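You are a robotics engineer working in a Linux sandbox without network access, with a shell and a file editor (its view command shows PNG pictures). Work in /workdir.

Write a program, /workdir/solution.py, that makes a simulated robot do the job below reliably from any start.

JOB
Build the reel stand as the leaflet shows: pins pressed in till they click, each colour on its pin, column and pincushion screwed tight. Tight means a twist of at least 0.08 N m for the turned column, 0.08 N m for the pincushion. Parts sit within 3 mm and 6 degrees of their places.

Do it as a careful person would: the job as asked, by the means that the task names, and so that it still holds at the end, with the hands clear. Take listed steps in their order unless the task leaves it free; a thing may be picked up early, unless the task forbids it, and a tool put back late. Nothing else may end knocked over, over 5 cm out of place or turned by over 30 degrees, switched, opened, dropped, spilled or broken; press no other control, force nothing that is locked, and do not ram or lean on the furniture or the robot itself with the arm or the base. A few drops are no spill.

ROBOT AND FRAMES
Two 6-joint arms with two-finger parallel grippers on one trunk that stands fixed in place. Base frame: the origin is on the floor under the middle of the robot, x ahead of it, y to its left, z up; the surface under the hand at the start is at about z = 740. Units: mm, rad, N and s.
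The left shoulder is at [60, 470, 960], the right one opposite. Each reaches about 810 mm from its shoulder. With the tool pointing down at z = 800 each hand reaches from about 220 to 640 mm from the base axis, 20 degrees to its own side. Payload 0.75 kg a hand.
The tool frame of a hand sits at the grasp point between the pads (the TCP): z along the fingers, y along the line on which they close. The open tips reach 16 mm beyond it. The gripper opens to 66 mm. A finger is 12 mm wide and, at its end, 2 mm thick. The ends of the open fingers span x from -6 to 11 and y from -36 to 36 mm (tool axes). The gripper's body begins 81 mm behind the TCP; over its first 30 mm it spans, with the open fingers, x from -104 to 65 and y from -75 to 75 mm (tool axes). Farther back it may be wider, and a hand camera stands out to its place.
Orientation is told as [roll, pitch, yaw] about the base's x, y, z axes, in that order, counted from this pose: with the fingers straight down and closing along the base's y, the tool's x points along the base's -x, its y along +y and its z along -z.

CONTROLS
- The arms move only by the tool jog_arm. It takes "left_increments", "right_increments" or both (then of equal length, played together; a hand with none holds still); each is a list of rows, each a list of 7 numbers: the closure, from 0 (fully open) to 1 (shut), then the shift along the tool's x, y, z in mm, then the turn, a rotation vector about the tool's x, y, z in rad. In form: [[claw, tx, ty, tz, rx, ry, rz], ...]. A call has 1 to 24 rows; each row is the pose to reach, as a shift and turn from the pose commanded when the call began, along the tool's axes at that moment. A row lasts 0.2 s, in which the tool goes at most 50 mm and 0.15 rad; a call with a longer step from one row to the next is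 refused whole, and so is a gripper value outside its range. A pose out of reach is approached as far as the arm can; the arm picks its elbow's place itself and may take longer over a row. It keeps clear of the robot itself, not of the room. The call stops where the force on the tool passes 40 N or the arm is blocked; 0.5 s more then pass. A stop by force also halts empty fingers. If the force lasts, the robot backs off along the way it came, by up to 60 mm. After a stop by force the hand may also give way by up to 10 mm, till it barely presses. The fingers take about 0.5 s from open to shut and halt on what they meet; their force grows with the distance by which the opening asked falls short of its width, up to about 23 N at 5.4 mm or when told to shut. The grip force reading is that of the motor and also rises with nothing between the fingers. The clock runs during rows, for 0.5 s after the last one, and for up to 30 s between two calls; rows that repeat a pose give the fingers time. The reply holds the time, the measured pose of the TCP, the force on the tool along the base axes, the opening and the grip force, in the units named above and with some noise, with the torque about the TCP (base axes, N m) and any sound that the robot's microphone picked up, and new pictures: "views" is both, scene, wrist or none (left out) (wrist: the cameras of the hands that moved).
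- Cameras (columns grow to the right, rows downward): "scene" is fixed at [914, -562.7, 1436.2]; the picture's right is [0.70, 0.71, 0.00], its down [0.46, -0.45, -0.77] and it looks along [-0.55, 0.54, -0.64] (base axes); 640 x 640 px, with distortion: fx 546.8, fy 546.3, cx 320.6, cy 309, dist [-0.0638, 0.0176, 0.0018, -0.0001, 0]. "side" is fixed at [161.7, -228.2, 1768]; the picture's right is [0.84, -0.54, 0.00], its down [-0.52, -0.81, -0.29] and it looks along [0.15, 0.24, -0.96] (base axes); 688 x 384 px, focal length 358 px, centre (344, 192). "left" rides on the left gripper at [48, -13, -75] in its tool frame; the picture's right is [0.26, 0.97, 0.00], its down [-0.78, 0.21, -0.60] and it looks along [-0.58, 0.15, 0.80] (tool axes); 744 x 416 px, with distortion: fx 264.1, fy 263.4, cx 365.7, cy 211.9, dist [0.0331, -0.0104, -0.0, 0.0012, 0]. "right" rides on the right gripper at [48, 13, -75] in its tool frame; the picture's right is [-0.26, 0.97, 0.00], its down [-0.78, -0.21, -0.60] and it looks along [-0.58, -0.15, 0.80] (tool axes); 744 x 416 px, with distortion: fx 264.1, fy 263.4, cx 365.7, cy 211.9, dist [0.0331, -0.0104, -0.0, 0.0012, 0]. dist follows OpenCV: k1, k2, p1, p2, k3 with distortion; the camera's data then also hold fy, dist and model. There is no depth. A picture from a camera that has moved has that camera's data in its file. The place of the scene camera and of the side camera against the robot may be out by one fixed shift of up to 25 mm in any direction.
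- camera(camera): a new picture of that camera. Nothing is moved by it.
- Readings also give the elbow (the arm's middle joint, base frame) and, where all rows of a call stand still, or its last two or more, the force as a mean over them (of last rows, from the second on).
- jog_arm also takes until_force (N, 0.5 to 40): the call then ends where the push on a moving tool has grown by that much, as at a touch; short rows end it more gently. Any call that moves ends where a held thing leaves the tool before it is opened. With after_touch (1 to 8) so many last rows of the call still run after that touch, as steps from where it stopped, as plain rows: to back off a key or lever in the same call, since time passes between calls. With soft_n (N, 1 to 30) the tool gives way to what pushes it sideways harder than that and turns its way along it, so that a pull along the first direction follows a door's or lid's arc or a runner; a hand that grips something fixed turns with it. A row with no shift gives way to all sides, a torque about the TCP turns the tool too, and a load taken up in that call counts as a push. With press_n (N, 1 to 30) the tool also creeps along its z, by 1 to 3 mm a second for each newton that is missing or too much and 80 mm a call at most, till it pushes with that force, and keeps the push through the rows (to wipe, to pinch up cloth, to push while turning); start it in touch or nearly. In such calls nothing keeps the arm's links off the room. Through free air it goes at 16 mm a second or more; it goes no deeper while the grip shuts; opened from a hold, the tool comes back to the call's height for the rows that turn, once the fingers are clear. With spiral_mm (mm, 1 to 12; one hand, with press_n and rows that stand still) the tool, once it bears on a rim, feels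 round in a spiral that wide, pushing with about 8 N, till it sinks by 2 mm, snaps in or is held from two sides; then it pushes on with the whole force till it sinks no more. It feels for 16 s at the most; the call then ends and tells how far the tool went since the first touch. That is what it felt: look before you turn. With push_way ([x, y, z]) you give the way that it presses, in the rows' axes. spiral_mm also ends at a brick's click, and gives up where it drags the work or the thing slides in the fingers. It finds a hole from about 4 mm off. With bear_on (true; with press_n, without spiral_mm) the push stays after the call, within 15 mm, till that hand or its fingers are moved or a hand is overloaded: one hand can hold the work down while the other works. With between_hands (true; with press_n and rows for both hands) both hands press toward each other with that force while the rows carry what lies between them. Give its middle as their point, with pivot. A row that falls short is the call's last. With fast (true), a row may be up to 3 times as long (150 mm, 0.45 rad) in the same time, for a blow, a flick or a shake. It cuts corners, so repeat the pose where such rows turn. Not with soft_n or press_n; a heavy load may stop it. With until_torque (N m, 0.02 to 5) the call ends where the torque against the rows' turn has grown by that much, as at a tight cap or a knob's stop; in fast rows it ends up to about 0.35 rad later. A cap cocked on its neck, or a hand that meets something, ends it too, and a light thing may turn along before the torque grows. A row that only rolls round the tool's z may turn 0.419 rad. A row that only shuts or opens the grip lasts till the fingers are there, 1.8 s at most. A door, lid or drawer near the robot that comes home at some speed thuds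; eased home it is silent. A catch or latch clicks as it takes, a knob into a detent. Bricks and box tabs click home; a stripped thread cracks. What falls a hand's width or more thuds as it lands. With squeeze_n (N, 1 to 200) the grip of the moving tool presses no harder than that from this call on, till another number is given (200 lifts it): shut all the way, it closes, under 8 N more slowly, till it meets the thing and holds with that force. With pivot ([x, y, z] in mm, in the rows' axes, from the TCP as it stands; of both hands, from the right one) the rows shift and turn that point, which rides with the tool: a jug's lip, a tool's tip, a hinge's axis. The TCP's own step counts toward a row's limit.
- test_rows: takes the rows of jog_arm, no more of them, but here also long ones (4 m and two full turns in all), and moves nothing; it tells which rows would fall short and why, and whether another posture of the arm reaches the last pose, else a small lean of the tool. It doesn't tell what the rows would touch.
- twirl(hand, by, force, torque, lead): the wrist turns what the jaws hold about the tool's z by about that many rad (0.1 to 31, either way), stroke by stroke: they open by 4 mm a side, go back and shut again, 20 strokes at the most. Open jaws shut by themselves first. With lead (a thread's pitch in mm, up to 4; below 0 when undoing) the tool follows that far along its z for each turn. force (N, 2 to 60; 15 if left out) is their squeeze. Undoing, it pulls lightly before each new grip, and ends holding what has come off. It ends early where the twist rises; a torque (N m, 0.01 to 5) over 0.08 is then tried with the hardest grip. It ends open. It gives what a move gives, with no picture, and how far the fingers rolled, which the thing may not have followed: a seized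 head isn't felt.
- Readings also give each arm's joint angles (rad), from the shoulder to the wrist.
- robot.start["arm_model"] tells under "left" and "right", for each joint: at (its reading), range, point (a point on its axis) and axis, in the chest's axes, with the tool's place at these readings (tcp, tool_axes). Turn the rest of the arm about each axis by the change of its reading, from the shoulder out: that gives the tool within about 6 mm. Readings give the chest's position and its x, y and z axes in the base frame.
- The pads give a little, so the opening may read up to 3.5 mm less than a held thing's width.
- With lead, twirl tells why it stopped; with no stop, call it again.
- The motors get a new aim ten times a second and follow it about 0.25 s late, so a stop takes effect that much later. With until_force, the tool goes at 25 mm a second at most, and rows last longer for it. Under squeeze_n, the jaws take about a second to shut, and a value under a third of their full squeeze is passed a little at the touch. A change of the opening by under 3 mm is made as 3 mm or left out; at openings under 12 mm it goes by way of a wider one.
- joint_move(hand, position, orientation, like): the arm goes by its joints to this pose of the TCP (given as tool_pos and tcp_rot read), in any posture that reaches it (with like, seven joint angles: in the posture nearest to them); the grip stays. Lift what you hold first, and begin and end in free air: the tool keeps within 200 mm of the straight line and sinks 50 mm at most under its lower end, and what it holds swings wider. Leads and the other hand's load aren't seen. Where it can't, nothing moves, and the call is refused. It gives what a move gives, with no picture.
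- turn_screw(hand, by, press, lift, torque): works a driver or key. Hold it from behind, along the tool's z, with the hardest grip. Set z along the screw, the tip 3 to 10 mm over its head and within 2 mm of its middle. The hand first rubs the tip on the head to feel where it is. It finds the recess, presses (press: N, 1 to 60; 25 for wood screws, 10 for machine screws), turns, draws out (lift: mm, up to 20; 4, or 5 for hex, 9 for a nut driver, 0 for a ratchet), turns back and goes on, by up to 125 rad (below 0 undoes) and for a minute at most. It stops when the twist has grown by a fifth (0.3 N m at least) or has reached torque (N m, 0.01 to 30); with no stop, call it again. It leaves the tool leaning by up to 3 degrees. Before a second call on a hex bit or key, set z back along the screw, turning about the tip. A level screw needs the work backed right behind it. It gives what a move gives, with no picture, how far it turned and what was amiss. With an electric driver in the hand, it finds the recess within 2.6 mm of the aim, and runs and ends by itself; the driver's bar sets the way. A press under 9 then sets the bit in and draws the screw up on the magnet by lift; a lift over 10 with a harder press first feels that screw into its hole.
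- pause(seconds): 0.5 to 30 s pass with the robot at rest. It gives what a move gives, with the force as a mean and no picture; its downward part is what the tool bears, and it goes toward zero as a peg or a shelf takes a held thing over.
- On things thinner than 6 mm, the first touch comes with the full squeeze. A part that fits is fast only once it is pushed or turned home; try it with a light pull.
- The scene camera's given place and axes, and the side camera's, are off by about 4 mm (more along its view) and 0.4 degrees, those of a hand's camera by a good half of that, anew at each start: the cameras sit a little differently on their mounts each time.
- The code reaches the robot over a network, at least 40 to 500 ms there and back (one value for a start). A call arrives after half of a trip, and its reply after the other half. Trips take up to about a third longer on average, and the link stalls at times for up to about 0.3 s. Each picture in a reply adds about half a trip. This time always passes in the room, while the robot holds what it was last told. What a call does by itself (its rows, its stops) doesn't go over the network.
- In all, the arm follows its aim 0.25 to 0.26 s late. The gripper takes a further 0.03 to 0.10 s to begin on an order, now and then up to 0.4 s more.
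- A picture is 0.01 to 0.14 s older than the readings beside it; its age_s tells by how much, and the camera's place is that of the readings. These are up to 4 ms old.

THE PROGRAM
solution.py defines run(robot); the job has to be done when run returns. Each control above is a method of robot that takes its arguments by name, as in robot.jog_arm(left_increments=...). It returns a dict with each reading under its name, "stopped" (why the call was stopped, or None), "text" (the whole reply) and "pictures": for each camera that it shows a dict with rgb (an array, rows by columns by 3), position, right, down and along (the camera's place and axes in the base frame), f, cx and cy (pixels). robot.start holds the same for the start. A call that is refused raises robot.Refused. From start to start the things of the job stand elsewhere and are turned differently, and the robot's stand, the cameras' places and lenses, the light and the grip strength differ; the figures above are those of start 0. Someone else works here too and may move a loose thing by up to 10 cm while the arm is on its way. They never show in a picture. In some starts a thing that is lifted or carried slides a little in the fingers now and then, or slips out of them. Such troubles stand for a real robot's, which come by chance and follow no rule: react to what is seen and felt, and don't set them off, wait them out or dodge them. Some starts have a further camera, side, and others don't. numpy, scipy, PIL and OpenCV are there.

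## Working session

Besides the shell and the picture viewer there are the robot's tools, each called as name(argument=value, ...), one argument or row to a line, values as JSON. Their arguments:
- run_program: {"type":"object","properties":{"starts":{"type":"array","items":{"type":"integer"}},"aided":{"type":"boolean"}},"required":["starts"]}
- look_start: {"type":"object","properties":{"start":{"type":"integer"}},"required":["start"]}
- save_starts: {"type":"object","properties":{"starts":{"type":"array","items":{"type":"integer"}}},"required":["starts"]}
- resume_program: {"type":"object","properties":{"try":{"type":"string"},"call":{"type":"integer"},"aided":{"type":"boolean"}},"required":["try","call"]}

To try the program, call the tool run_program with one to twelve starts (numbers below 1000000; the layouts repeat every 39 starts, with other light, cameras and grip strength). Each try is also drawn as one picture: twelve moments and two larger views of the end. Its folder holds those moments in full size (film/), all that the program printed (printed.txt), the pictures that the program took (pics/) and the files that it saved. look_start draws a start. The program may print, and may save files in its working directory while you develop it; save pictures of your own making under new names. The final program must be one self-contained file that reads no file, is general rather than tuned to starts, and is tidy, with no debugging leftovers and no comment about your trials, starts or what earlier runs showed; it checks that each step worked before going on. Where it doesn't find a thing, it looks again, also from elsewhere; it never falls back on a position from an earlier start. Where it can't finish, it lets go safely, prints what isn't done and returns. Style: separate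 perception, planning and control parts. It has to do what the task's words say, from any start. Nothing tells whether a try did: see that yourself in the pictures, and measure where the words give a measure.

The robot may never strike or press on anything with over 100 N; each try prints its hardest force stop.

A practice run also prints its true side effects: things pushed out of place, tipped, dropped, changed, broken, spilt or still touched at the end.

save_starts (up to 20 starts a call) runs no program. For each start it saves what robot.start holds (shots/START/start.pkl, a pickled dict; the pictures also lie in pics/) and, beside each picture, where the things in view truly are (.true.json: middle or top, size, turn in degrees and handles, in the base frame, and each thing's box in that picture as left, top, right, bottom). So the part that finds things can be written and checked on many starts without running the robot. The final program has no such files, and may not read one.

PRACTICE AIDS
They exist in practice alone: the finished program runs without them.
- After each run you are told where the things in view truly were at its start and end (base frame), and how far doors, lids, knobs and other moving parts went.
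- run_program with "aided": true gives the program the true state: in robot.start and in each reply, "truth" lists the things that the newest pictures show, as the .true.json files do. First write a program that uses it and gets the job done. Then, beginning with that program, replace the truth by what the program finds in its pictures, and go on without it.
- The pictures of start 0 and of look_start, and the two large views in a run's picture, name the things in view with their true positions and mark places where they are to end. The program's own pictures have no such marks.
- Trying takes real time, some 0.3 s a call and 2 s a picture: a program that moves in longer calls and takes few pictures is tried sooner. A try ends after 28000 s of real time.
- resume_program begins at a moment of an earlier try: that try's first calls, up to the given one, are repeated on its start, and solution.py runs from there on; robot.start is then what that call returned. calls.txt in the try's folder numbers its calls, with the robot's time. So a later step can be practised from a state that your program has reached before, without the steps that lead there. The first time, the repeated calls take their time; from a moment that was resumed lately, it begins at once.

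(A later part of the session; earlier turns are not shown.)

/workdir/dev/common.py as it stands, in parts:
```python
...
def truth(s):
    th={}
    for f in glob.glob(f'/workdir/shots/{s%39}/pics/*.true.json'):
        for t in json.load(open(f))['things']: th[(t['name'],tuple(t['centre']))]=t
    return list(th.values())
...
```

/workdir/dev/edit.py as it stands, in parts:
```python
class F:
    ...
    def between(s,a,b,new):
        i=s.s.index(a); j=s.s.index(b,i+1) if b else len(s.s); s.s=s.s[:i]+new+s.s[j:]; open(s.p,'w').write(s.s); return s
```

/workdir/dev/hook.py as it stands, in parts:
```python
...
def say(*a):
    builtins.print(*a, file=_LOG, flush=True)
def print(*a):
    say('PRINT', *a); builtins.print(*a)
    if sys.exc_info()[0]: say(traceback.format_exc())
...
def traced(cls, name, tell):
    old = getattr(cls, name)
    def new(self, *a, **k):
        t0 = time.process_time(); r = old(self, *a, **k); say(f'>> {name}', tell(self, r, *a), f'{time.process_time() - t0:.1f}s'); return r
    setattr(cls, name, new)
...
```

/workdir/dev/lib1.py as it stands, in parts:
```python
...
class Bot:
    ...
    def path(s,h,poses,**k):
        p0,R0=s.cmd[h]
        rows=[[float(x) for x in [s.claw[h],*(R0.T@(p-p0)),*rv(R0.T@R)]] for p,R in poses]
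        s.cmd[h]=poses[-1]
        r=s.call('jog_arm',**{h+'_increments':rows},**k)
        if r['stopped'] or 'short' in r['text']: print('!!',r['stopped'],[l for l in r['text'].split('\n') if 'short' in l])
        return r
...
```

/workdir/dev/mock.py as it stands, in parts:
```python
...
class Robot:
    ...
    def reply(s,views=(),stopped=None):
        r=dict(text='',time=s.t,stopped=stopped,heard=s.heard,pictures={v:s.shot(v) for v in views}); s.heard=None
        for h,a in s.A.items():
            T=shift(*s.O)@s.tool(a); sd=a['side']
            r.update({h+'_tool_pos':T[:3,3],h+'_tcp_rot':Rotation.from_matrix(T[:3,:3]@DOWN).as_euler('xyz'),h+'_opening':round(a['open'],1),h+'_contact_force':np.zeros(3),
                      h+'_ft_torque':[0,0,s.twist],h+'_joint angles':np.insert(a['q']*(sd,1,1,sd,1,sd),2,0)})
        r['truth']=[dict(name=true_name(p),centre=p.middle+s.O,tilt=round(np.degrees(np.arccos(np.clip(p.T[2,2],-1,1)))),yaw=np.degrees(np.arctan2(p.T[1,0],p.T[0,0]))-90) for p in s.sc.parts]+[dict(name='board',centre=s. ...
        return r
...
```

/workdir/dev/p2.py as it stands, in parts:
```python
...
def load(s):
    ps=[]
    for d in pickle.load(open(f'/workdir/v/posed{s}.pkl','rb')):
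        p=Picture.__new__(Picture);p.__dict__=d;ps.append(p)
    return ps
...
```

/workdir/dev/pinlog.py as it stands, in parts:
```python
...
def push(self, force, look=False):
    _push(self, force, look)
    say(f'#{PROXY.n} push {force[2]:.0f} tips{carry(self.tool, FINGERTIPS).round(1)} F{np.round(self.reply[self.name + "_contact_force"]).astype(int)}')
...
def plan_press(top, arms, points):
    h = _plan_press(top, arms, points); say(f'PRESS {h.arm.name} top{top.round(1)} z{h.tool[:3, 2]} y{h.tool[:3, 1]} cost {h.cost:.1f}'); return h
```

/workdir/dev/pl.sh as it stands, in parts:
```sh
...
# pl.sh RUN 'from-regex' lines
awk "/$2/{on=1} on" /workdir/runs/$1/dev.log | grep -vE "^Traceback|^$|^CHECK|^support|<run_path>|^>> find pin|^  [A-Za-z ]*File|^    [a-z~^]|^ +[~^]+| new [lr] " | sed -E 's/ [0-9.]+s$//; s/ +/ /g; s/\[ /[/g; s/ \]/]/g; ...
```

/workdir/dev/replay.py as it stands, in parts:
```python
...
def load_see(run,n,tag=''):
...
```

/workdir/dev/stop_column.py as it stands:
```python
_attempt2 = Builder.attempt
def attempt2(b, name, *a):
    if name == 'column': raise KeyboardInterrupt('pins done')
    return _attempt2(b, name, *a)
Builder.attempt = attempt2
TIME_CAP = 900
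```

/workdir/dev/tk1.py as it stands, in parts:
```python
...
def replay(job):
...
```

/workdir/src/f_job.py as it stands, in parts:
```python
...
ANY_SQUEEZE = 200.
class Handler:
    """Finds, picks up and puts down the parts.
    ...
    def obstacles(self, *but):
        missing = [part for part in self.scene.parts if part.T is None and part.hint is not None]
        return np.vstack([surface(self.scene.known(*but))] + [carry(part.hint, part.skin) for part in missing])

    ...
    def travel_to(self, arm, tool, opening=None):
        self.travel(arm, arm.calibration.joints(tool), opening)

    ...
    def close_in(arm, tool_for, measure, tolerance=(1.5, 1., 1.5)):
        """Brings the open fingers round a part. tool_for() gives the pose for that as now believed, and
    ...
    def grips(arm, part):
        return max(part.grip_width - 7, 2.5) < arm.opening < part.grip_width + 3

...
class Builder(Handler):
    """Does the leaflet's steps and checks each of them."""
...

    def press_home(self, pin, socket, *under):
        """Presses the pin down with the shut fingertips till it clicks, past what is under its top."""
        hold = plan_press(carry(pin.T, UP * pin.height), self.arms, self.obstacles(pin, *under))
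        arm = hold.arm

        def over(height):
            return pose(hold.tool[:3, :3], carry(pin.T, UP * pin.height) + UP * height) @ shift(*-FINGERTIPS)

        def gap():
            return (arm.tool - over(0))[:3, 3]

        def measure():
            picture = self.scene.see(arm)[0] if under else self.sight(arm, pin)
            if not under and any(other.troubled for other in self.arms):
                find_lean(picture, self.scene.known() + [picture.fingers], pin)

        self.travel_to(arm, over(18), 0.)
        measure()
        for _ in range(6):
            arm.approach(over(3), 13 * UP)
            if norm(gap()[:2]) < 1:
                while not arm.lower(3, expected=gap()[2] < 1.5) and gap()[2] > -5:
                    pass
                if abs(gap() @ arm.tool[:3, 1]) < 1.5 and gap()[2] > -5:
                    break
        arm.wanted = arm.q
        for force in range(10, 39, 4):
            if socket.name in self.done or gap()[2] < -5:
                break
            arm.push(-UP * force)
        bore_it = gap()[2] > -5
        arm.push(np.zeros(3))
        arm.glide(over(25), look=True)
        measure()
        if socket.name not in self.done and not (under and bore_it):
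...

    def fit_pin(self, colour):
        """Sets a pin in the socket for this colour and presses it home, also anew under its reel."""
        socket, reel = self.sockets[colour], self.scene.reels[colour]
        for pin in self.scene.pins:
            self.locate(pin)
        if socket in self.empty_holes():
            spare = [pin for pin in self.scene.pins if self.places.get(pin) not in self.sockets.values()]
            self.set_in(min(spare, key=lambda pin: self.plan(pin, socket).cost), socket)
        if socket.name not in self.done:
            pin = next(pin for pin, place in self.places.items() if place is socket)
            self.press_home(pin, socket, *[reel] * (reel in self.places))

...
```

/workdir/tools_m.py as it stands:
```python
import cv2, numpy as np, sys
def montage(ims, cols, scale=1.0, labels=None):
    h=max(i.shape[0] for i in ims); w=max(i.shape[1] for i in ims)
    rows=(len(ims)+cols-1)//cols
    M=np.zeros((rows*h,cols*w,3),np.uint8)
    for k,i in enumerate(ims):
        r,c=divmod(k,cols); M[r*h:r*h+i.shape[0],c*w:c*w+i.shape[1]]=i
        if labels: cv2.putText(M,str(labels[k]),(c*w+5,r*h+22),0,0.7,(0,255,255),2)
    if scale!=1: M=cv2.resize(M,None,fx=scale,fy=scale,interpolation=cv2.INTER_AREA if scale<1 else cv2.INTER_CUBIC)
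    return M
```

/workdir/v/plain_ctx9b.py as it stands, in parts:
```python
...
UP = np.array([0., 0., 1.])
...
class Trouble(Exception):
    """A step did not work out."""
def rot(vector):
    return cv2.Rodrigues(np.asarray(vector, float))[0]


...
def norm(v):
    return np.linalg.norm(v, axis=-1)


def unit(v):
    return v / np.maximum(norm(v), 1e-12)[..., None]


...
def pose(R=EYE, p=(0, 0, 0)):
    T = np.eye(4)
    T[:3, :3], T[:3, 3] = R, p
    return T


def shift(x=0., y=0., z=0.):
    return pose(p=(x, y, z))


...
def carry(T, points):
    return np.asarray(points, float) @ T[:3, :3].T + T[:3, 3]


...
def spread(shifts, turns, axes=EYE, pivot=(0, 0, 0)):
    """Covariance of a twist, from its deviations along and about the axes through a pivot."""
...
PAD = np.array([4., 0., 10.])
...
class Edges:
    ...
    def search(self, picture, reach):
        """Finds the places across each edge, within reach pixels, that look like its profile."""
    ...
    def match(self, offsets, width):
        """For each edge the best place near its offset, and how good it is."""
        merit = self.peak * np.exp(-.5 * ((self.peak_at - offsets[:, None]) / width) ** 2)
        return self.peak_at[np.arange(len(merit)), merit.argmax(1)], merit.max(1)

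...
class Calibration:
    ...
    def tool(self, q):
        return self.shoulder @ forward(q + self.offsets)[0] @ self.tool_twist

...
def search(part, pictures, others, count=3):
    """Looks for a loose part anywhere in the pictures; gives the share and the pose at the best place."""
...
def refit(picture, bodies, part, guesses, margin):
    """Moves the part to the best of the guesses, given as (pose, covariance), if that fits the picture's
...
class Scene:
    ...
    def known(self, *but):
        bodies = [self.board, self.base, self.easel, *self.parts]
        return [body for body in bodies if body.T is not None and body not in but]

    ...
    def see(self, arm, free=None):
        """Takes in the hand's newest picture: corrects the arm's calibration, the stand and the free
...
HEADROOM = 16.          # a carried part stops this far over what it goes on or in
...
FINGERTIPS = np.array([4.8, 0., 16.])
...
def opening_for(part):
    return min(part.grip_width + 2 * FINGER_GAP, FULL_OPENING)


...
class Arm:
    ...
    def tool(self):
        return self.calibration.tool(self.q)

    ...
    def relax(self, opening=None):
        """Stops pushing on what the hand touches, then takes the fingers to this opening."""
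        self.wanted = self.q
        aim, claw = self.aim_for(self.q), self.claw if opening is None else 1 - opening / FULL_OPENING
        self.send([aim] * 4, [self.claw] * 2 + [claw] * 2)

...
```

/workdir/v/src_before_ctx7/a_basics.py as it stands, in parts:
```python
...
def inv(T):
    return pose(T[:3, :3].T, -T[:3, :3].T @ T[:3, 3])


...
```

```bash
cd /workdir; cat dev/v2.py dev/replay.py | cut -c1-240; sed -n 1,175p runs/026_start302/dev.log | grep -vE "^support|CHECK" | sed -E 's/ [0-9.]+s$//; s/ +/ /g; s/\[ /[/g; s/ \]/]/g; s/PIN \[[^]]*\] //; s/ q[0-9.]+ n[0-9]+ tool\[[^]]*\] base\[[^]]*\]//' | grep -E "sink|held|REFIT|plan_put" | cut -c1-130
```

```text
exec(open('/workdir/dev/replay.py').read())
# v2.py RUN:CALL:part:half[:dz] ... -> picture | overlay | rendering
rows=[]
for a in sys.argv[1:]:
    f=a.split(':'); run,n,name,half=f[0],int(f[1]),f[2].replace('_',' '),int(f[3])
    sc,arm,free=load_see(run,n); p,r=sc.see(arm,free); part=sc.by[name]
    at=part.middle if len(f)<5 else carry(part.T,UP*float(f[4]))
    u,v=p.project(at).astype(int); u=int(np.clip(u,half,744-half)); v=int(np.clip(v,half,416-half)); b=(u-half,v-half,u+half,v+half); z=int(np.ceil(210/half))
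    rows.append(np.hstack([cv2.resize(i,(420,420),interpolation=cv2.INTER_AREA) for i in (overlay(p,sc.known(),z,b,1.6,False),overlay(p,sc.known(),z,b,1.6),rendered(p,sc.known(),z,b,1.6))]))
cv2.imwrite('v/a.png',np.vstack(rows))
exec(open('/workdir/dev/common.py').read())
class Mock(Arm):
    def __init__(s): pass
CALLS={}
def calls_of(run):
    if run not in CALLS: CALLS[run]={c[0]:c[3] for c in stream(f'/workdir/runs/{run}/calls.pkl')}
    return CALLS[run]
PICS={}
def load_see(run,n,tag=''):
    calls=calls_of(run); run=f'/workdir/runs/{run}'
    d=pickle.load(open(f'{run}/see/{n:04d}{tag}.pkl','rb')); sc=Scene()
    by={x.name:x for x in [sc.base,sc.easel]+sc.parts}
    for k,(T,cov) in d['poses'].items(): by[k].T,by[k].cov=T,cov
    sc.holders={by[k]:by[h[0] if isinstance(h,tuple) else h] for k,h in d.get('fitted',{}).items()}; sc.by=by
    a=Mock(); a.calibration=Calibration.__new__(Calibration); a.calibration.__dict__=d['cal']
    a.q,a.opening,a.name,a.in_hand,a.load=d['q'],d['opening'],d['name'],d['in_hand'],by.get(d['load'])
    a.claw=d.get('claw',1 if a.load else .5)
    if n in calls: a.q=readq(calls[n],a.name); a.truth=calls[n].get('truth')
    if run not in PICS: PICS[run]=[(f,json.load(open(f))['position']) for f in sorted(glob.glob(f'{run}/pics/*.json')) if not f.endswith('true.json')]
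    fs=[f for f,p in PICS[run] if f.endswith(a.name+'.json') and np.allclose(p,d['shot']['position'],atol=.06)]
    f=fs[0].replace('.json','.png')
    a.reply=dict(pictures={a.name:dict(d['shot'],rgb=cv2.imread(f)[...,::-1].copy())})
    return sc,a,{by[k]:c for k,c in d['free'].items()}
def sees(run): return sorted({int(os.path.basename(f)[:4]) for f in glob.glob(f'/workdir/runs/{run}/see/*.pkl')})
def overlay(picture,bodies,z=2,box=None,gain=1.3,dots=True,**k):
    im=cv2.resize(np.clip(picture.rgb*gain,0,255).astype(np.uint8)[...,::-1],None,fx=z,fy=z,interpolation=cv2.INTER_CUBIC)
    if dots:
        for u,v in Edges(picture,bodies,**k).uv: cv2.circle(im,(int((z*u+(z-1)/2)*16),int((z*v+(z-1)/2)*16)),14,(0,255,0),-1,cv2.LINE_AA,4)
    return im if box is None else im[max(box[1],0)*z:box[3]*z,max(box[0],0)*z:box[2]*z]
def rendered(picture,bodies,z,box,gain=1.3):
    uv=picture.grid(1/z,box[:2],box[2:]); return np.clip(picture.render(bodies,uv)[2][...,::-1]*gain,0,255).astype(np.uint8)
#21 see l | held err[-0.9 0.4 0.2] tilt 0/0 yaw -0/-90
>> plan_put cost 0.1 pitch 10 arc 0
#22 see l | held err[-0.5 0.3 0.1] tilt 0/0 yaw -15/-105
#23 see l | held err[-0.2 0.1 -0.1] tilt 0/0 yaw -15/-105
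>> sink pin 3 miss[0.52 -0.09 10.08] entry 8.6
#26 see l | held err[-0. 0.7 -0.3] tilt 0/2 yaw -15/-105
REFIT track_load pin 3 d[0.3 -0.3 0.9] [-0.2 -0.4 -0.] err[0.1 0.5 0.6] tilt 0/2 yaw -15/-105
#27 see l | held err[-0.1 0.3 1.3] tilt 0/2 yaw -15/-105
>> sink pin 3 miss[0.03 -0.58 10.73] entry 8.6
#32 see l | held err[-0.2 0.4 1.2] tilt 0/4 yaw -15/-105
REFIT track_load pin 3 d[0.5 -0.6 1.2] [-1. -1.2 -0.] err[-0.2 0.3 2.4] tilt 1/4 yaw -15/-105
#33 see l | held err[-0.7 -0.3 2.4] tilt 0/5 yaw -15/-105
>> sink pin 3 miss[-0.93 0.7 11.73] entry 8.6
#36 see l | held err[-0.2 0.3 2.1] tilt 0/7 yaw -15/-107
#37 see l | held err[-0.8 0.1 2.3] tilt 0/7 yaw -15/-107
>> sink pin 3 miss[0.81 0.1 11.4] entry 8.6
#43 see l | held err[-0.6 0.3 1.6] tilt 0/8 yaw -16/-108
REFIT track_load pin 3 d[-0. -0. 0.9] [0.2 -0.1 -0.] err[-0.7 0.1 2.5] tilt 0/8 yaw -16/-108
#44 see l | held err[-0.2 -0. 3.2] tilt 0/8 yaw -16/-108
>> sink pin 3 miss[-1.66 0.18 12.58] entry 8.6
#46 see l | held err[-0.4 0.2 2.9] tilt 0/9 yaw -16/-109
#47 see l | held err[-0.3 -0.2 2.9] tilt 0/8 yaw -16/-109
>> sink pin 3 miss[0.24 1.9 12.2] entry 8.6
#53 see l | held err[-1. 1.3 2.8] tilt 0/18 yaw -15/-119
#54 see l | held err[-0.4 0.8 2.4] tilt 0/17 yaw -15/-119
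REFIT track_load pin 3 d[0. -0. 3.] [0.1 -0.1 -0.] err[-0.5 0.8 5.4] tilt 0/17 yaw -15/-119
>> sink pin 3 miss[-0.95 -0.88 14.81] entry 8.6
#56 see l | held err[-0.5 0.6 6.] tilt 0/20 yaw -15/-119
#57 see l | held err[-0.8 0.5 6.1] tilt 0/20 yaw -16/-120
>> sink pin 3 miss[0.56 1.48 12.03] entry 8.6
#63 see l | held err[-1.2 1.1 5.8] tilt 1/35 yaw -16/-125
```

```bash
cd /workdir; python dev/v2.py 026_start302:22:pin_3:110 026_start302:36:pin_3:110 026_start302:53:pin_3:110
```

```text
(no output)
```

View /workdir/v/a.png

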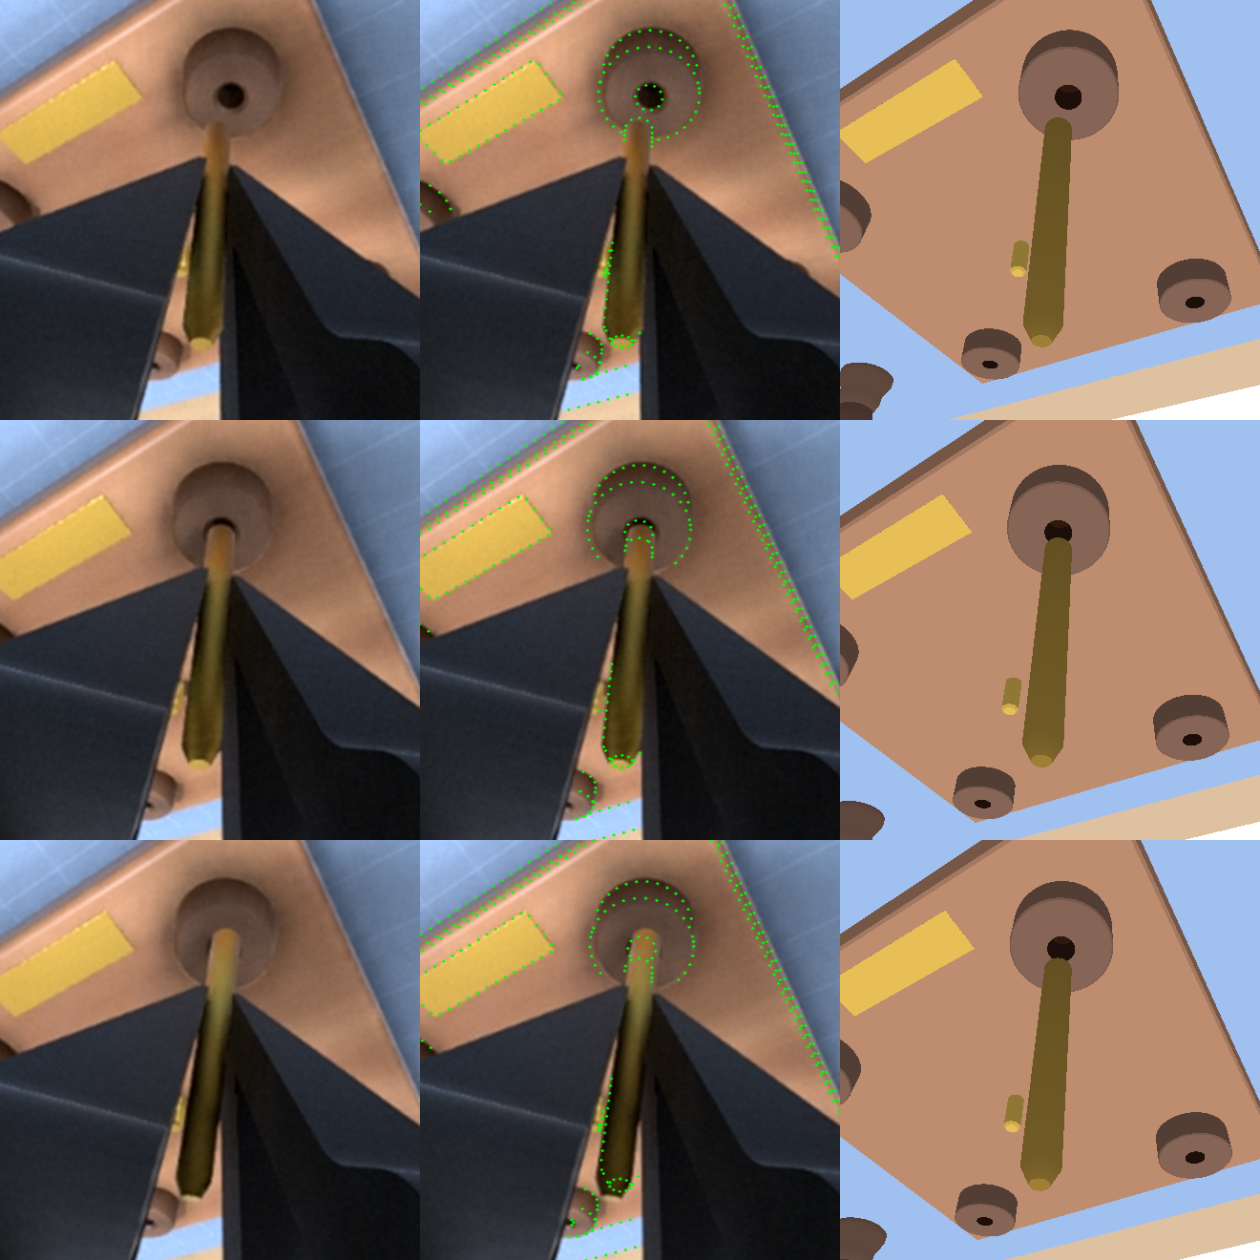

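```bash
cd /workdir; cat dev/common.py | cut -c1-200; cat > dev/sw1.py <<'E'
exec(open('/workdir/dev/replay.py').read())
from multiprocessing import Pool
def cases(run):
    out=[];swayed=False
    for l in open(f'/workdir/runs/{run}/dev.log'):
        if l.startswith('>> sink pin'): swayed=True
        m=re.match(r'#(\d+) see (\w) ',l)
        if m:
            h=re.search(r'held err\[([^]]*)\] tilt (\d+)/(\d+)',l)
            out.append((int(m[1]),swayed,h and int(h[3]))); swayed=False
        if l.startswith('========== column'): break
    return out
def work(run):
    res=[];in_hand=None
    for n,swayed,tilt in cases(run):
        if tilt is None: in_hand=None; continue
        try: sc,arm,free=load_see(run,n)
        except Exception as e: continue
        if not arm.load or not arm.load.slim: continue
        if in_hand is None: in_hand=arm.in_hand; res.append([])
        arm.in_hand=in_hand; p,_=sc.see(arm); load=arm.load
        TRACK(p,sc.known(),load,swayed); in_hand=inv(p.fingers.T)@load.T
        th=arm.truth['things'] if isinstance(arm.truth,dict) else arm.truth
        O=ORIG(run); t=min([t for t in th if 'reel pin' in t['name']],key=lambda t:norm(t['centre']-O-load.middle))
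        res[-1].append((n,swayed,np.degrees(np.arccos(load.T[2,2])),tilt,(load.middle-t['centre']+O)[2]))
    return run,res
def ORIG(run):
    S=int(run.split('start')[1])%39
    th=json.load(open(glob.glob(f'/workdir/shots/{S}/pics/*scene.true.json')[0]))['things']
    b=[t for t in th if 'board' in t['name']][0]; return np.array([b['centre'][0]+45,b['centre'][1],746.])
def TRACK(picture,bodies,load,swayed):
    pad, across = carry(picture.fingers.T, PAD), picture.fingers.T[:3, 1]
    down = unit(across * across[2] - UP)
    axes = np.c_[np.cross(across, down), across, down]
    def guess(slide, angle, play, sway):
        T = shift(*pad + slide * down) @ pose(rot(across * angle)) @ shift(*-pad) @ load.T
        return T, spread((.1, .1, play), (.003, sway, .003), axes, pad - T[:3, 3])
    bodies=bodies+[picture.fingers]
    if swayed and refit(picture,bodies,load,[guess(0,a,.15,.04) for a in np.linspace(-.24,.24,9)],MARGIN): return
    refit(picture,bodies,load,[guess(s,0,1.5,.003) for s in np.arange(0, load.height - load.grip_height + 12, 3)],.12)
MARGIN=float(sys.argv[1])
runs=[os.path.basename(r) for r in sorted(glob.glob('/workdir/runs/02[126]_start*'))]
with Pool(8) as P: R=P.map(work,runs)
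pickle.dump(R,open('/tmp/sw1.pkl','wb'))
E=[]
for run,res in R:
    for seq in res:
        e=max(abs(a-b) for n,s,a,b,z in seq); zz=max(abs(z) for n,s,a,b,z in seq); E+=[(abs(a-b),abs(z)) for n,s,a,b,z in seq if s]
        if e>2.6 or zz>2.2: print(run,' '.join(f"{'*'*s}{a:.0f}/{b}({z:.0f})" for n,s,a,b,z in seq))
E=np.array(E); print(len(E),E.mean(0),np.percentile(E,90,axis=0))
E
nproc; time python dev/sw1.py 0.08
```

```text
import os
os.environ['OMP_NUM_THREADS']=os.environ['OPENBLAS_NUM_THREADS']='1'
import sys,pickle,glob,json,time
sys.path.insert(0,'/workdir')
from tools_m import montage
for _f in sorted(glob.glob('/workdir/src/[a-z]_*.py')): exec(compile(open(_f).read(),_f,'exec'))
def angle_between(a,b): return float(np.arctan2(norm(np.cross(a,b)),a@b))
def wrap(a): return (a+np.pi)%(2*np.pi)-np.pi
np.set_printoptions(precision=1,suppress=True,linewidth=170)
def truth(s):
    th={}
    for f in glob.glob(f'/workdir/shots/{s%39}/pics/*.true.json'):
        for t in json.load(open(f))['things']: th[(t['name'],tuple(t['centre']))]=t
    return list(th.values())
def centre(s):
    b=[t for t in truth(s) if 'board' in t['name']][0]['centre'];return np.array([b[0]+45,b[1],746])
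RUNS=[('006_start1',1),('006_start4',4),('006_start8',8),('006_start13',13),('007_start3',3),('007_start5',5),('007_start12',12),('007_start22',22),('007_start29',29),('007_start38',38)]
def stream(path):
    out=[]
    with open(path,'rb') as f:
        while True:
            try: out.append(pickle.load(f))
            except EOFError: return out
def readq(r,h):
    side=1 if h=='right' else -1
    return inverse(pose(Rotation.from_euler('xyz',r[h+'_tcp_rot']).as_matrix()@DOWN,np.array(r[h+'_tool_pos'])-(60,-470*side,960)))
2
021_start199 0/0(-0) 0/1(3) 1/1(1) *2/0(-0) 2/0(0) *2/0(-0) 2/1(0)
021_start202 0/4(0) 1/4(1) 0/4(1)
021_start216 0/0(0) 0/0(0) 1/0(-0) *3/0(-1) 3/0(-0) *3/0(-0) 2/0(0)
022_start250 1/1(0) 0/0(0) 0/1(0) *0/1(-0) 0/0(-0) *0/1(-0) 0/0(-0) *0/3(-0) 0/3(0) *0/3(-0) 0/3(-1) *0/3(-1) 0/3(-1) *0/3(0) 0/3(-0)
022_start250 1/3(-2) 0/3(-2) 0/4(-2)
022_start259 0/0(-1) 0/0(3) 0/0(-0) *0/3(-0) 0/3(0) *0/3(-0) 0/3(0)
026_start284 0/1(-0) 0/1(0) 0/0(0) *0/0(-1) 0/1(-0) *0/1(-0) 0/1(1) *0/1(-0) 0/1(-1) *1/0(0) 0/1(-0) *0/1(0) 0/1(-0) *0/3(-0) 0/3(-0)
026_start302 0/0(0) 0/0(0) 0/0(-0) *3/2(-0) 3/2(0) *3/4(1) 4/5(1) *5/7(1) 4/7(1) *8/8(0) 8/8(1) *8/9(1) 7/8(1) *17/18(0) 16/17(-0) *17/20(0) 16/20(0) *30/35(-0) 29/34(-1) 30/34(1) *30/34(-1) 29/34(-1) *30/35(-0) 30/34(-0) *30/36(-0) 30/36(-0) *34/38(-0) 33/38(-1) *34/38(-0) 33/38(0) *33/38(0) 33/38(-1) *34/38(-0) 33/38(-0) *34/38(0) 34/38(-0) 33/38(-1) *34/39(-0) 33/38(-0)
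026_start304 1/0(-0) 0/0(-0) 0/0(0) *0/3(0) 0/4(0)
026_start304 0/4(0) 1/4(0) 0/11(3) *3/11(3) 5/9(3)
135 [1.4 0.3] [2.8 0.7]
real	2m7.699s
user	3m58.869s
sys	0m1.876s
```

```bash
cd /workdir; cat dev/edit.py; cp -r src v/src_ctx9; python - <<'E'
exec(open('dev/edit.py').read())
s=open('src/f_job.py').read()
a=s.index('    def press_home'); b=s.index('    def fit_pin')
new='''    def press_home(self, pin, socket, *under):
        """Takes a pin by its upper end, past what is under that, and pushes it down till it clicks."""
        depth = 3 if under else 10
        hold = plan_press(carry(pin.T, UP * (pin.height - depth)), self.arms, self.obstacles(pin, *under))
        arm = hold.arm

        def tool_for():
            return pose(hold.tool[:3, :3], carry(pin.T, UP * (pin.height - depth))) @ shift(*-FINGERTIPS)

        measure = partial(self.scene.see, arm) if under else partial(self.sight, arm, pin)
        self.travel_to(arm, shift(z=depth + HEADROOM) @ tool_for(), opening_for(pin))
        measure()
        self.close_in(arm, tool_for, measure)
        arm.hold(0., squeeze_n=ANY_SQUEEZE)
        if not self.grips(arm, pin):
            raise Trouble('the fingers missed the pin')
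        arm.wanted = arm.q
        for force in range(9, 34, 3):
            if socket.name in self.done or arm.lag < -7:
                break
            arm.push(-UP * force)
        self.withdraw(arm, pin)
        measure()
        if socket.name not in self.done and not under:
            raise Trouble('the pin did not click')

'''
open('src/f_job.py','w').write(s[:a]+new+s[b:])
E
cat > dev/y3.py <<'E'

_withdraw = Handler.withdraw
def withdraw(arm, part):
    if sys._getframe(1).f_code.co_name == 'press_home' and not arm.troubled:
        o = []
        for f in range(15, 38, 3):
            arm.push(-UP * f); o.append(f'{f}:F{arm.reply[arm.name + "_contact_force"][2]:.0f}/{arm.lag:.1f}')
            if arm.lag < -8: break
        say('RESULT grip', arm.reply[arm.name + '_grasp_force'], *o)
    _withdraw(arm, part)
Handler.withdraw = staticmethod(withdraw)
E
./build.sh dev/hook.py dev/pinlog.py dev/stop_column.py dev/y3.py
```

```text
class F:
    def __init__(s,n): s.p='/workdir/src/'+n if '/' not in n else n; s.s=open(s.p).read()
    def rep(s,a,b):
        assert s.s.count(a)==1,(s.s.count(a),a); s.s=s.s.replace(a,b); open(s.p,'w').write(s.s); return s
    def between(s,a,b,new):
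        i=s.s.index(a); j=s.s.index(b,i+1) if b else len(s.s); s.s=s.s[:i]+new+s.s[j:]; open(s.p,'w').write(s.s); return s
2475 solution.py
```

run_program(
  starts=[198,250],
  aided=true,
)

```text
start 198: the program ran to its end; ended at 374 s after 164 calls; force stops 0; side effects: none; picture: runs/029_start198/film.png
truly, at the start (base frame, mm): large reel middle [401.0, 274.0, 767.0], turned -43.0 degrees; large reel middle [375.0, 179.0, 767.0], turned -95.0 degrees; large reel middle [490.0, 64.0, 767.0], turned 2.0 degrees; large reel middle [290.0, 265.0, 767.0], turned -63.0 degrees; small reel middle [435.0, -296.0, 760.0], turned -36.0 degrees; small reel middle [274.0, -402.0, 756.0], turned 88.0 degrees; small reel middle [265.0, -154.0, 751.0], turned -98.0 degrees; upper tier middle [362.0, -413.0, 765.0], turned 8.0 degrees; silver thimble middle [315.0, 20.0, 757.0], turned -19.0 degrees; reel pin middle [543.0, 225.0, 774.0], turned -90.0 degrees; reel pin middle [543.0, 170.0, 774.0], turned -90.0 degrees; reel pin middle [543.0, 115.0, 774.0], turned -90.0 degrees; reel pin middle [543.0, 60.0, 774.0], turned -90.0 degrees; turned column middle [548.0, -230.0, 807.0], turned -90.0 degrees; pincushion middle [376.0, -63.0, 766.0], turned 177.0 degrees; stand parts board middle [448.0, -90.0, 749.0], turned -90.0 degrees
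truly, at the end (base frame, mm): large reel middle [401.0, 274.0, 767.0], turned -43.0 degrees; large reel middle [375.0, 179.0, 767.0], turned -95.0 degrees; large reel middle [490.0, 64.0, 767.0], turned 2.0 degrees; large reel middle [290.0, 265.0, 767.0], turned -63.0 degrees; small reel middle [435.0, -296.0, 760.0], turned -36.0 degrees; small reel middle [274.0, -402.0, 757.0], turned 88.0 degrees; small reel middle [265.0, -154.0, 751.0], turned -98.0 degrees; upper tier middle [362.0, -413.0, 765.0], turned 8.0 degrees; silver thimble middle [315.0, 20.0, 757.0], turned -19.0 degrees; reel pin middle [543.0, 225.0, 774.0], turned -90.0 degrees; reel pin middle [543.0, 170.0, 774.0], turned -90.0 degrees; reel pin middle [537.0, -136.0, 792.0], turned -52.0 degrees; reel pin middle [543.0, 60.0, 774.0], turned -90.0 degrees; turned column middle [548.0, -230.0, 807.0], turned -90.0 degrees; pincushion middle [376.0, -63.0, 766.0], turned 177.0 degrees; teal stitched napkin middle [636.0, 502.0, 741.0], its own corners [[768.0, 381.0, 741.0], [759.0, 625.0, 742.0], [512.0, 618.0, 741.0], [521.0, 375.0, 743.0]], 100% lying open
pin for the blue reel: the pin did not click
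pin for the blue reel: the pin did not click
pin for the blue reel: the pin did not click
pin for the blue reel: the pin did not click
pin for the blue reel: the pin did not click
pin for the blue reel: the pin did not click
pin for the blue reel: the pin did not click
pin for the blue reel: the pin did not click
Not done: pin for the blue reel, pin for the green reel, pin for the yellow reel, pin for the red reel, column, blue reel, green reel, yellow reel, red reel, check of the large reels, upper tier, turn of the bare tier, orange reel, purple reel, pink reel, thimble, turn of the loaded tier, pincushion, check of the whole

start 250: the program ran to its end; ended at 431 s after 164 calls; force stops 0; side effects: none; picture: runs/029_start250/film.png
truly, at the start (base frame, mm): large reel middle [320.0, -30.0, 767.0], turned -81.0 degrees; large reel middle [405.0, 177.0, 767.0], turned -13.0 degrees; large reel middle [301.0, 262.0, 767.0], turned 62.0 degrees; large reel middle [291.0, 156.0, 767.0], turned -165.0 degrees; small reel middle [631.0, -388.0, 751.0], turned -94.0 degrees; small reel middle [414.0, -281.0, 760.0], turned -74.0 degrees; small reel middle [313.0, -168.0, 760.0], turned -60.0 degrees; upper tier middle [507.0, -447.0, 765.0], turned 105.0 degrees; silver thimble middle [307.0, -211.0, 757.0], turned 149.0 degrees; reel pin middle [543.0, 225.0, 774.0], turned -90.0 degrees; reel pin middle [543.0, 170.0, 774.0], turned -90.0 degrees; reel pin middle [543.0, 115.0, 774.0], turned -90.0 degrees; reel pin middle [543.0, 60.0, 774.0], turned -90.0 degrees; turned column middle [548.0, -230.0, 807.0], turned -90.0 degrees; pincushion middle [438.0, 82.0, 766.0], turned 176.0 degrees; stand parts board middle [448.0, -90.0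, 749.0], turned -90.0 degrees
truly, at the end (base frame, mm): large reel middle [320.0, -30.0, 767.0], turned -81.0 degrees; large reel middle [405.0, 177.0, 767.0], turned -13.0 degrees; large reel middle [301.0, 262.0, 767.0], turned 62.0 degrees; large reel middle [291.0, 156.0, 767.0], turned -165.0 degrees; small reel middle [631.0, -388.0, 751.0], turned -94.0 degrees; small reel middle [414.0, -281.0, 760.0], turned -74.0 degrees; small reel middle [313.0, -168.0, 760.0], turned -60.0 degrees; upper tier middle [507.0, -447.0, 765.0], turned 105.0 degrees; silver thimble middle [307.0, -211.0, 757.0], turned 149.0 degrees; reel pin middle [543.0, 170.0, 774.0], turned -90.0 degrees; reel pin middle [543.0, 115.0, 774.0], turned -90.0 degrees; reel pin middle [538.0, -136.0, 792.0], turned -136.0 degrees; turned column middle [548.0, -230.0, 807.0], turned -90.0 degrees; pincushion middle [438.0, 82.0, 766.0], turned 176.0 degrees; teal stitched napkin middle [636.0, 502.0, 741.0], its own corners [[768.0, 380.0, 741.0], [759.0, 624.0, 742.0], [513.0, 618.0, 741.0], [521.0, 374.0, 743.0]], 100% lying open; stand parts board middle [448.0, -90.0, 749.0], turned -90.0 degrees
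pin for the blue reel: the pin did not click
pin for the blue reel: the pin did not click
pin for the blue reel: the pin did not click
pin for the blue reel: the pin did not click
pin for the blue reel: the pin did not click
pin for the blue reel: the pin did not click
pin for the blue reel: the pin did not click
pin for the blue reel: the pin did not click
Not done: pin for the blue reel, pin for the green reel, pin for the yellow reel, pin for the red reel, column, blue reel, green reel, yellow reel, red reel, check of the large reels, upper tier, turn of the bare tier, orange reel, purple reel, pink reel, thimble, turn of the loaded tier, pincushion, check of the whole
```

```bash
cd /workdir; for r in 029_start198 029_start250; do grep  "push\|PRESS\|!!!\|RESULT\|PIN.*tilt" runs/$r/dev.log | sed -E 's/ [0-9.]+s$//; s/ +/ /g; s/\[ /[/g; s/ \]/]/g; s/PIN \[[^]]*\] //' | cut -c1-150 | sed -n 1,34p; done
```

```text
 rel[0. 0. 1.4] tilt 0
 rel[0. 0. 1.4] tilt 0
 rel[0. 0. 1.4] tilt 0
 rel[0. -1. 1.4] tilt 1
 rel[0. 0. 1.4] tilt 0
 rel[0. 0. 1.4] tilt 0
PRESS right top[44.7 -44.9 63.] z[0.08 0.04 -1.] y[-0.5 0.87 0.] cost 0.1
 rel[0. 0. 1.4] tilt 0
 rel[0. 0. 1.4] tilt 0
#53 push -9 tips[45.3 -45.1 63.5] F[0 1 8]
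#54 push -12 tips[44.9 -45.3 62.6] F[2 3 10]
#55 push -15 tips[43.5 -46. 61.3] F[1 1 12]
#56 push -18 tips[41.3 -47.1 56.3] F[2 2 12]
#57 push -15 tips[41.2 -47.1 56.2] F[-3 -3 8]
#58 push -18 tips[40.9 -47.2 55.4] F[-1 -2 12]
RESULT grip 20.0 15:F8/-7.6 18:F12/-8.4
 rel[0. 0. 1.4] tilt 0
PRESS right top[44.7 -44.9 63.] z[0.02 0.08 -1.] y[-0.97 0.26 0.] cost 0.2
 rel[0. 0. 1.4] tilt 0
 rel[0. 0. 1.4] tilt 0
#67 push -9 tips[44.9 -43.9 62.1] F[5 4 9]
#68 push -12 tips[44.6 -44.2 61.9] F[4 2 12]
#69 push -15 tips[43.1 -48.3 58.1] F[-3 -3 11]
#70 push -18 tips[43. -48.7 56.] F[0 -1 11]
#71 push -21 tips[42.6 -49.9 50.] F[3 1 10]
 rel[0. 0. 1.4] tilt 0
PRESS right top[44.8 -44.1 63.] z[0.08 -0.02 -1.] y[0.26 0.97 0.] cost 0.3
 rel[0. 0. 1.4] tilt 0
 rel[0. 0. 1.4] tilt 0
 rel[0. 0. 1.4] tilt 0
#81 push -9 tips[44.4 -45.7 61.8] F[5 3 10]
#82 push -12 tips[43.5 -46.2 61.7] F[-2 -2 10]
#83 push -15 tips[42.9 -45.6 60.4] F[1 1 12]
#84 push -18 tips[40.2 -45.1 55.4] F[1 1 11]
 rel[0. 0. 1.4] tilt 0
 rel[0. 0. 1.4] tilt 0
 rel[0. 0. 1.4] tilt 0
 rel[1. 0. 1.4] tilt 0
 rel[1. 0. 1.4] tilt 0
PRESS right top[44.9 -44.9 63.1] z[0.08 0.04 -1.] y[-0.5 0.87 0.] cost 0.2
 rel[1. 0. 1.4] tilt 0
 rel[1. 0. 1.4] tilt 0
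#63 push -9 tips[43.7 -45.8 62.9] F[-5 -3 7]
#64 push -12 tips[43.8 -45.4 62.3] F[-1 -1 11]
#65 push -15 tips[41.5 -47.1 58.3] F[-1 0 10]
#66 push -18 tips[41.3 -47.4 56.8] F[-2 -2 12]
#67 push -21 tips[40.6 -47.7 53.2] F[2 2 13]
#68 push -15 tips[40.4 -47.7 53.] F[-3 -2 6]
RESULT grip 19.9 15:F6/-10.4
 rel[2. 0. 1.4] tilt 5
PRESS right top[44.6 -45.1 63.1] z[0.02 0.08 -1.] y[-0.97 0.26 0.] cost 0.3
 rel[2. 0. 1.4] tilt 5
 rel[2. 0. 1.4] tilt 5
#77 push -9 tips[44.9 -44.8 61.4] F[2 1 8]
#78 push -12 tips[44.3 -45.2 61.2] F[0 0 10]
#79 push -15 tips[44.4 -46.2 60.8] F[1 0 12]
#80 push -18 tips[43.5 -48.9 55.4] F[0 -1 12]
#81 push -21 tips[42.8 -50.8 51.1] F[2 0 12]
 rel[0. -1. 1.4] tilt 0
PRESS right top[44.9 -44. 63.1] z[0.08 -0.02 -1.] y[0.26 0.97 0.] cost 0.3
 rel[0. -1. 1.4] tilt 0
 rel[0. -1. 1.4] tilt 0
#90 push -9 tips[44.5 -44.6 61.9] F[4 2 10]
#91 push -12 tips[44.2 -44.9 61.7] F[4 3 12]
#92 push -15 tips[40.3 -44.5 59.8] F[-4 -1 12]
#93 push -18 tips[39.8 -44.1 54.9] F[2 3 14]
 rel[0. 0. 1.4] tilt 0
PRESS right top[44.6 -45.4 63.1] z[0. 0. -1.] y[-0.26 -0.97 0.] cost 0.4
```

```bash
cd /workdir; python - <<'E'
exec(open('dev/edit.py').read())
F('f_job.py').between('    def press_home','    def fit_pin','''    def push_down(self, arm, socket):
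        """Pushes harder and harder, till the socket clicks; tells whether the fingers kept their hold."""
        arm.wanted = arm.q
        for force in range(10, 29, 3):
            if socket.name not in self.done and arm.lag > -4:
                arm.push(-UP * force)
        return arm.lag > -4

    def press_home(self, pin, socket, *under):
        """Pinches a pin by its pointed end, where it cannot slip between the fingers, and pushes it down
        till it clicks. The opening tells whether the fingertips are too high or too low for that."""
        hold = plan_press(carry(pin.T, UP * pin.height), self.arms, self.obstacles(pin, *under))
        arm, depth, held = hold.arm, 0., False

        def tool_for():
            return pose(hold.tool[:3, :3], carry(pin.T, UP * (pin.height - depth))) @ shift(*-FINGERTIPS)

        measure = partial(self.scene.see, arm) if under else partial(self.sight, arm, pin)
        self.travel_to(arm, shift(z=HEADROOM) @ tool_for(), opening_for(pin))
        measure()
        for _ in range(5):
            self.close_in(arm, tool_for, measure, (2., 1., .6))
            arm.hold(0., squeeze_n=ANY_SQUEEZE)
            pinched = arm.opening > 1.2
            held = pinched and self.push_down(arm, socket)
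            if held:
                break
            depth += -1.2 if pinched else 1.2
            arm.relax(opening_for(pin))
        self.withdraw(arm, pin)
        measure()
        if socket.name not in self.done and not (under and held):
            raise Trouble('the pin did not click')

''')
E
cat > dev/y3.py <<'E'

_push_down = Builder.push_down
def push_down(b, arm, socket):
    top = carry(socket.T, UP * 57); gap = lambda: (arm.tool[:3, :3].T @ (carry(arm.tool, FINGERTIPS) - top)).round(1)
    g, o = gap(), arm.opening; r = _push_down(b, arm, socket); more = []
    out = f'RESULT lean {np.degrees(np.arccos(-arm.tool[2, 2])):.0f} gap{g} open {o} grip {arm.reply[arm.name + "_grasp_force"]} -> gap{gap()} open {arm.opening} held {r} click {socket.name in b.done}'
    say(out); return r
Builder.push_down = push_down
traced(Arm, 'hold', lambda a, r, *o: f'open {a.opening} tips{carry(a.tool, FINGERTIPS).round(1)}')
E
./build.sh dev/hook.py dev/pinlog.py dev/stop_column.py dev/y3.py
```

```text
2481 solution.py
```

run_program(
  starts=[250,304,259],
  aided=true,
)

```text
start 250: the program ran to its end; ended at 705 s after 261 calls; force stops 0; side effects: none; picture: runs/030_start250/film.png
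truly, at the start (base frame, mm): large reel middle [320.0, -30.0, 767.0], turned -81.0 degrees; large reel middle [405.0, 177.0, 767.0], turned -13.0 degrees; large reel middle [301.0, 262.0, 767.0], turned 62.0 degrees; large reel middle [291.0, 156.0, 767.0], turned -165.0 degrees; small reel middle [631.0, -388.0, 751.0], turned -94.0 degrees; small reel middle [414.0, -281.0, 760.0], turned -74.0 degrees; small reel middle [313.0, -168.0, 760.0], turned -60.0 degrees; upper tier middle [507.0, -447.0, 765.0], turned 105.0 degrees; silver thimble middle [307.0, -211.0, 757.0], turned 149.0 degrees; reel pin middle [543.0, 225.0, 774.0], turned -90.0 degrees; reel pin middle [543.0, 170.0, 774.0], turned -90.0 degrees; reel pin middle [543.0, 115.0, 774.0], turned -90.0 degrees; reel pin middle [543.0, 60.0, 774.0], turned -90.0 degrees; turned column middle [548.0, -230.0, 807.0], turned -90.0 degrees; pincushion middle [438.0, 82.0, 766.0], turned 176.0 degrees; stand parts board middle [448.0, -90.0, 749.0], turned -90.0 degrees
truly, at the end (base frame, mm): large reel middle [320.0, -30.0, 767.0], turned -81.0 degrees; large reel middle [405.0, 177.0, 767.0], turned -13.0 degrees; large reel middle [301.0, 262.0, 767.0], turned 62.0 degrees; large reel middle [291.0, 156.0, 767.0], turned -165.0 degrees; small reel middle [631.0, -388.0, 751.0], turned -94.0 degrees; small reel middle [414.0, -281.0, 760.0], turned -74.0 degrees; small reel middle [313.0, -168.0, 760.0], turned -60.0 degrees; upper tier middle [507.0, -447.0, 765.0], turned 105.0 degrees; silver thimble middle [307.0, -211.0, 757.0], turned 150.0 degrees; reel pin middle [448.0, -46.0, 791.0], turned 177.0 degrees; reel pin middle [449.0, -136.0, 791.0], turned 163.0 degrees; reel pin middle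 [538.0, -46.0, 790.0], turned -34.0 degrees; reel pin middle [539.0, -136.0, 791.0], turned -136.0 degrees; turned column middle [548.0, -230.0, 807.0], turned -90.0 degrees; pincushion middle [438.0, 82.0, 766.0], turned 176.0 degrees; stand foot middle [493.0, -91.0, 760.0], turned -90.0 degrees
~~~~~~~~^^^^^^^
  File "solution.py", line 2282, in run
    builder.build()
    ~~~~~~~~~~~~~^^
  File "solution.py", line 2271, in build
    worked = self.attempt(name, self.steps()[name], not worked)
  File "solution.py", line 2467, in attempt2
    if name == 'column': raise KeyboardInterrupt('pins done')
                         ^^^^^^^^^^^^^^^^^^^^^^^^^^^^^^^^^^^^
KeyboardInterrupt: pins done

start 304: the program ran to its end; ended at 612 s after 280 calls; force stops 0; side effects: none; picture: runs/030_start304/film.png
truly, at the start (base frame, mm): large reel middle [426.0, 90.0, 767.0], turned 13.0 degrees; large reel middle [509.0, 193.0, 767.0], turned 47.0 degrees; large reel middle [345.0, 204.0, 767.0], turned -142.0 degrees; large reel middle [415.0, 243.0, 767.0], turned 4.0 degrees; small reel middle [492.0, -458.0, 760.0], turned 169.0 degrees; small reel middle [326.0, -372.0, 754.0], turned -76.0 degrees; small reel middle [342.0, 15.0, 760.0], turned -23.0 degrees; upper tier middle [637.0, -347.0, 765.0], turned -42.0 degrees; silver thimble middle [533.0, -228.0, 757.0], turned -175.0 degrees; reel pin middle [593.0, 225.0, 774.0], turned -90.0 degrees; reel pin middle [593.0, 170.0, 774.0], turned -90.0 degrees; reel pin middle [593.0, 115.0, 774.0], turned -90.0 degrees; reel pin middle [593.0, 60.0, 774.0], turned -90.0 degrees; turned column middle [598.0, -230.0, 807.0], turned -90.0 degrees; pincushion middle [396.0, -97.0, 766.0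], turned -10.0 degrees; stand parts board middle [498.0, -90.0, 749.0], turned -90.0 degrees
truly, at the end (base frame, mm): large reel middle [426.0, 90.0, 767.0], turned 13.0 degrees; large reel middle [509.0, 193.0, 767.0], turned 47.0 degrees; large reel middle [345.0, 204.0, 767.0], turned -142.0 degrees; large reel middle [415.0, 243.0, 767.0], turned 4.0 degrees; small reel middle [492.0, -458.0, 760.0], turned 169.0 degrees; small reel middle [326.0, -372.0, 754.0], turned -76.0 degrees; small reel middle [342.0, 15.0, 760.0], turned -23.0 degrees; upper tier middle [637.0, -347.0, 765.0], turned -42.0 degrees; silver thimble middle [533.0, -228.0, 757.0], turned -175.0 degrees; reel pin middle [593.0, 225.0, 774.0], turned -90.0 degrees; reel pin middle [593.0, 170.0, 774.0], turned -90.0 degrees; reel pin middle [593.0, 115.0, 774.0], turned -90.0 degrees; reel pin middle [587.0, -133.0, 792.0], turned 154.0 degrees; turned column middle [598.0, -230.0, 807.0], turned -90.0 degrees; pincushion middle [396.0, -97.0, 766.0], turned -10.0 degrees
pin for the blue reel: the pin did not click
pin for the blue reel: the pin did not click
pin for the blue reel: the pin did not click
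pin for the blue reel: the pin 4 is not where it was
pin for the blue reel: the pin did not click
pin for the blue reel: the pin 4 is not where it was
pin for the blue reel: the pin did not click
pin for the blue reel: the pin did not click
Not done: pin for the blue reel, pin for the green reel, pin for the yellow reel, pin for the red reel, column, blue reel, green reel, yellow reel, red reel, check of the large reels, upper tier, turn of the bare tier, orange reel, purple reel, pink reel, thimble, turn of the loaded tier, pincushion, check of the whole

start 259: the program ran to its end; ended at 613 s after 289 calls; force stops 0; side effects: none; picture: runs/030_start259/film.png
truly, at the start (base frame, mm): large reel middle [354.0, 283.0, 767.0], turned 155.0 degrees; large reel middle [463.0, 279.0, 767.0], turned -151.0 degrees; large reel middle [479.0, 114.0, 767.0], turned -95.0 degrees; large reel middle [540.0, 256.0, 767.0], turned 123.0 degrees; small reel middle [368.0, -374.0, 760.0], turned -136.0 degrees; small reel middle [361.0, -290.0, 760.0], turned 163.0 degrees; small reel middle [525.0, -229.0, 760.0], turned -85.0 degrees; upper tier middle [525.0, -361.0, 765.0], turned 123.0 degrees; silver thimble middle [377.0, -74.0, 757.0], turned -41.0 degrees; reel pin middle [593.0, 225.0, 774.0], turned -90.0 degrees; reel pin middle [593.0, 170.0, 774.0], turned -90.0 degrees; reel pin middle [593.0, 115.0, 774.0], turned -90.0 degrees; reel pin middle [593.0, 60.0, 774.0], turned -90.0 degrees; turned column middle [598.0, -230.0, 807.0], turned -90.0 degrees; pincushion middle [407.0, 71.0, 766.0], turned 71.0 degrees; stand parts board middle [498.0, -90.0, 749.0], turned -90.0 degrees
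truly, at the end (base frame, mm): large reel middle [354.0, 283.0, 767.0], turned 155.0 degrees; large reel middle [463.0, 279.0, 767.0], turned -151.0 degrees; large reel middle [479.0, 114.0, 767.0], turned -95.0 degrees; large reel middle [540.0, 256.0, 767.0], turned 123.0 degrees; small reel middle [368.0, -374.0, 760.0], turned -136.0 degrees; small reel middle [361.0, -290.0, 760.0], turned 163.0 degrees; small reel middle [525.0, -229.0, 760.0], turned -85.0 degrees; upper tier middle [525.0, -361.0, 765.0], turned 123.0 degrees; silver thimble middle [377.0, -74.0, 757.0], turned -41.0 degrees; reel pin middle [593.0, 225.0, 774.0], turned -90.0 degrees; reel pin middle [593.0, 170.0, 774.0], turned -90.0 degrees; reel pin middle [590.0, -133.0, 792.0], turned -82.0 degrees; reel pin middle [593.0, 60.0, 774.0], turned -90.0 degrees; turned column middle [598.0, -230.0, 807.0], turned -90.0 degrees; pincushion middle [407.0, 71.0, 766.0], turned 71.0 degrees
pin for the blue reel: the pin did not click
pin for the blue reel: the pin did not click
pin for the blue reel: the pin did not click
pin for the blue reel: the pin 1 is not where it was
pin for the blue reel: the pin did not click
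pin for the blue reel: the pin did not click
pin for the blue reel: the pin did not click
pin for the blue reel: the pin did not click
Not done: pin for the blue reel, pin for the green reel, pin for the yellow reel, pin for the red reel, column, blue reel, green reel, yellow reel, red reel, check of the large reels, upper tier, turn of the bare tier, orange reel, purple reel, pink reel, thimble, turn of the loaded tier, pincushion, check of the whole
```

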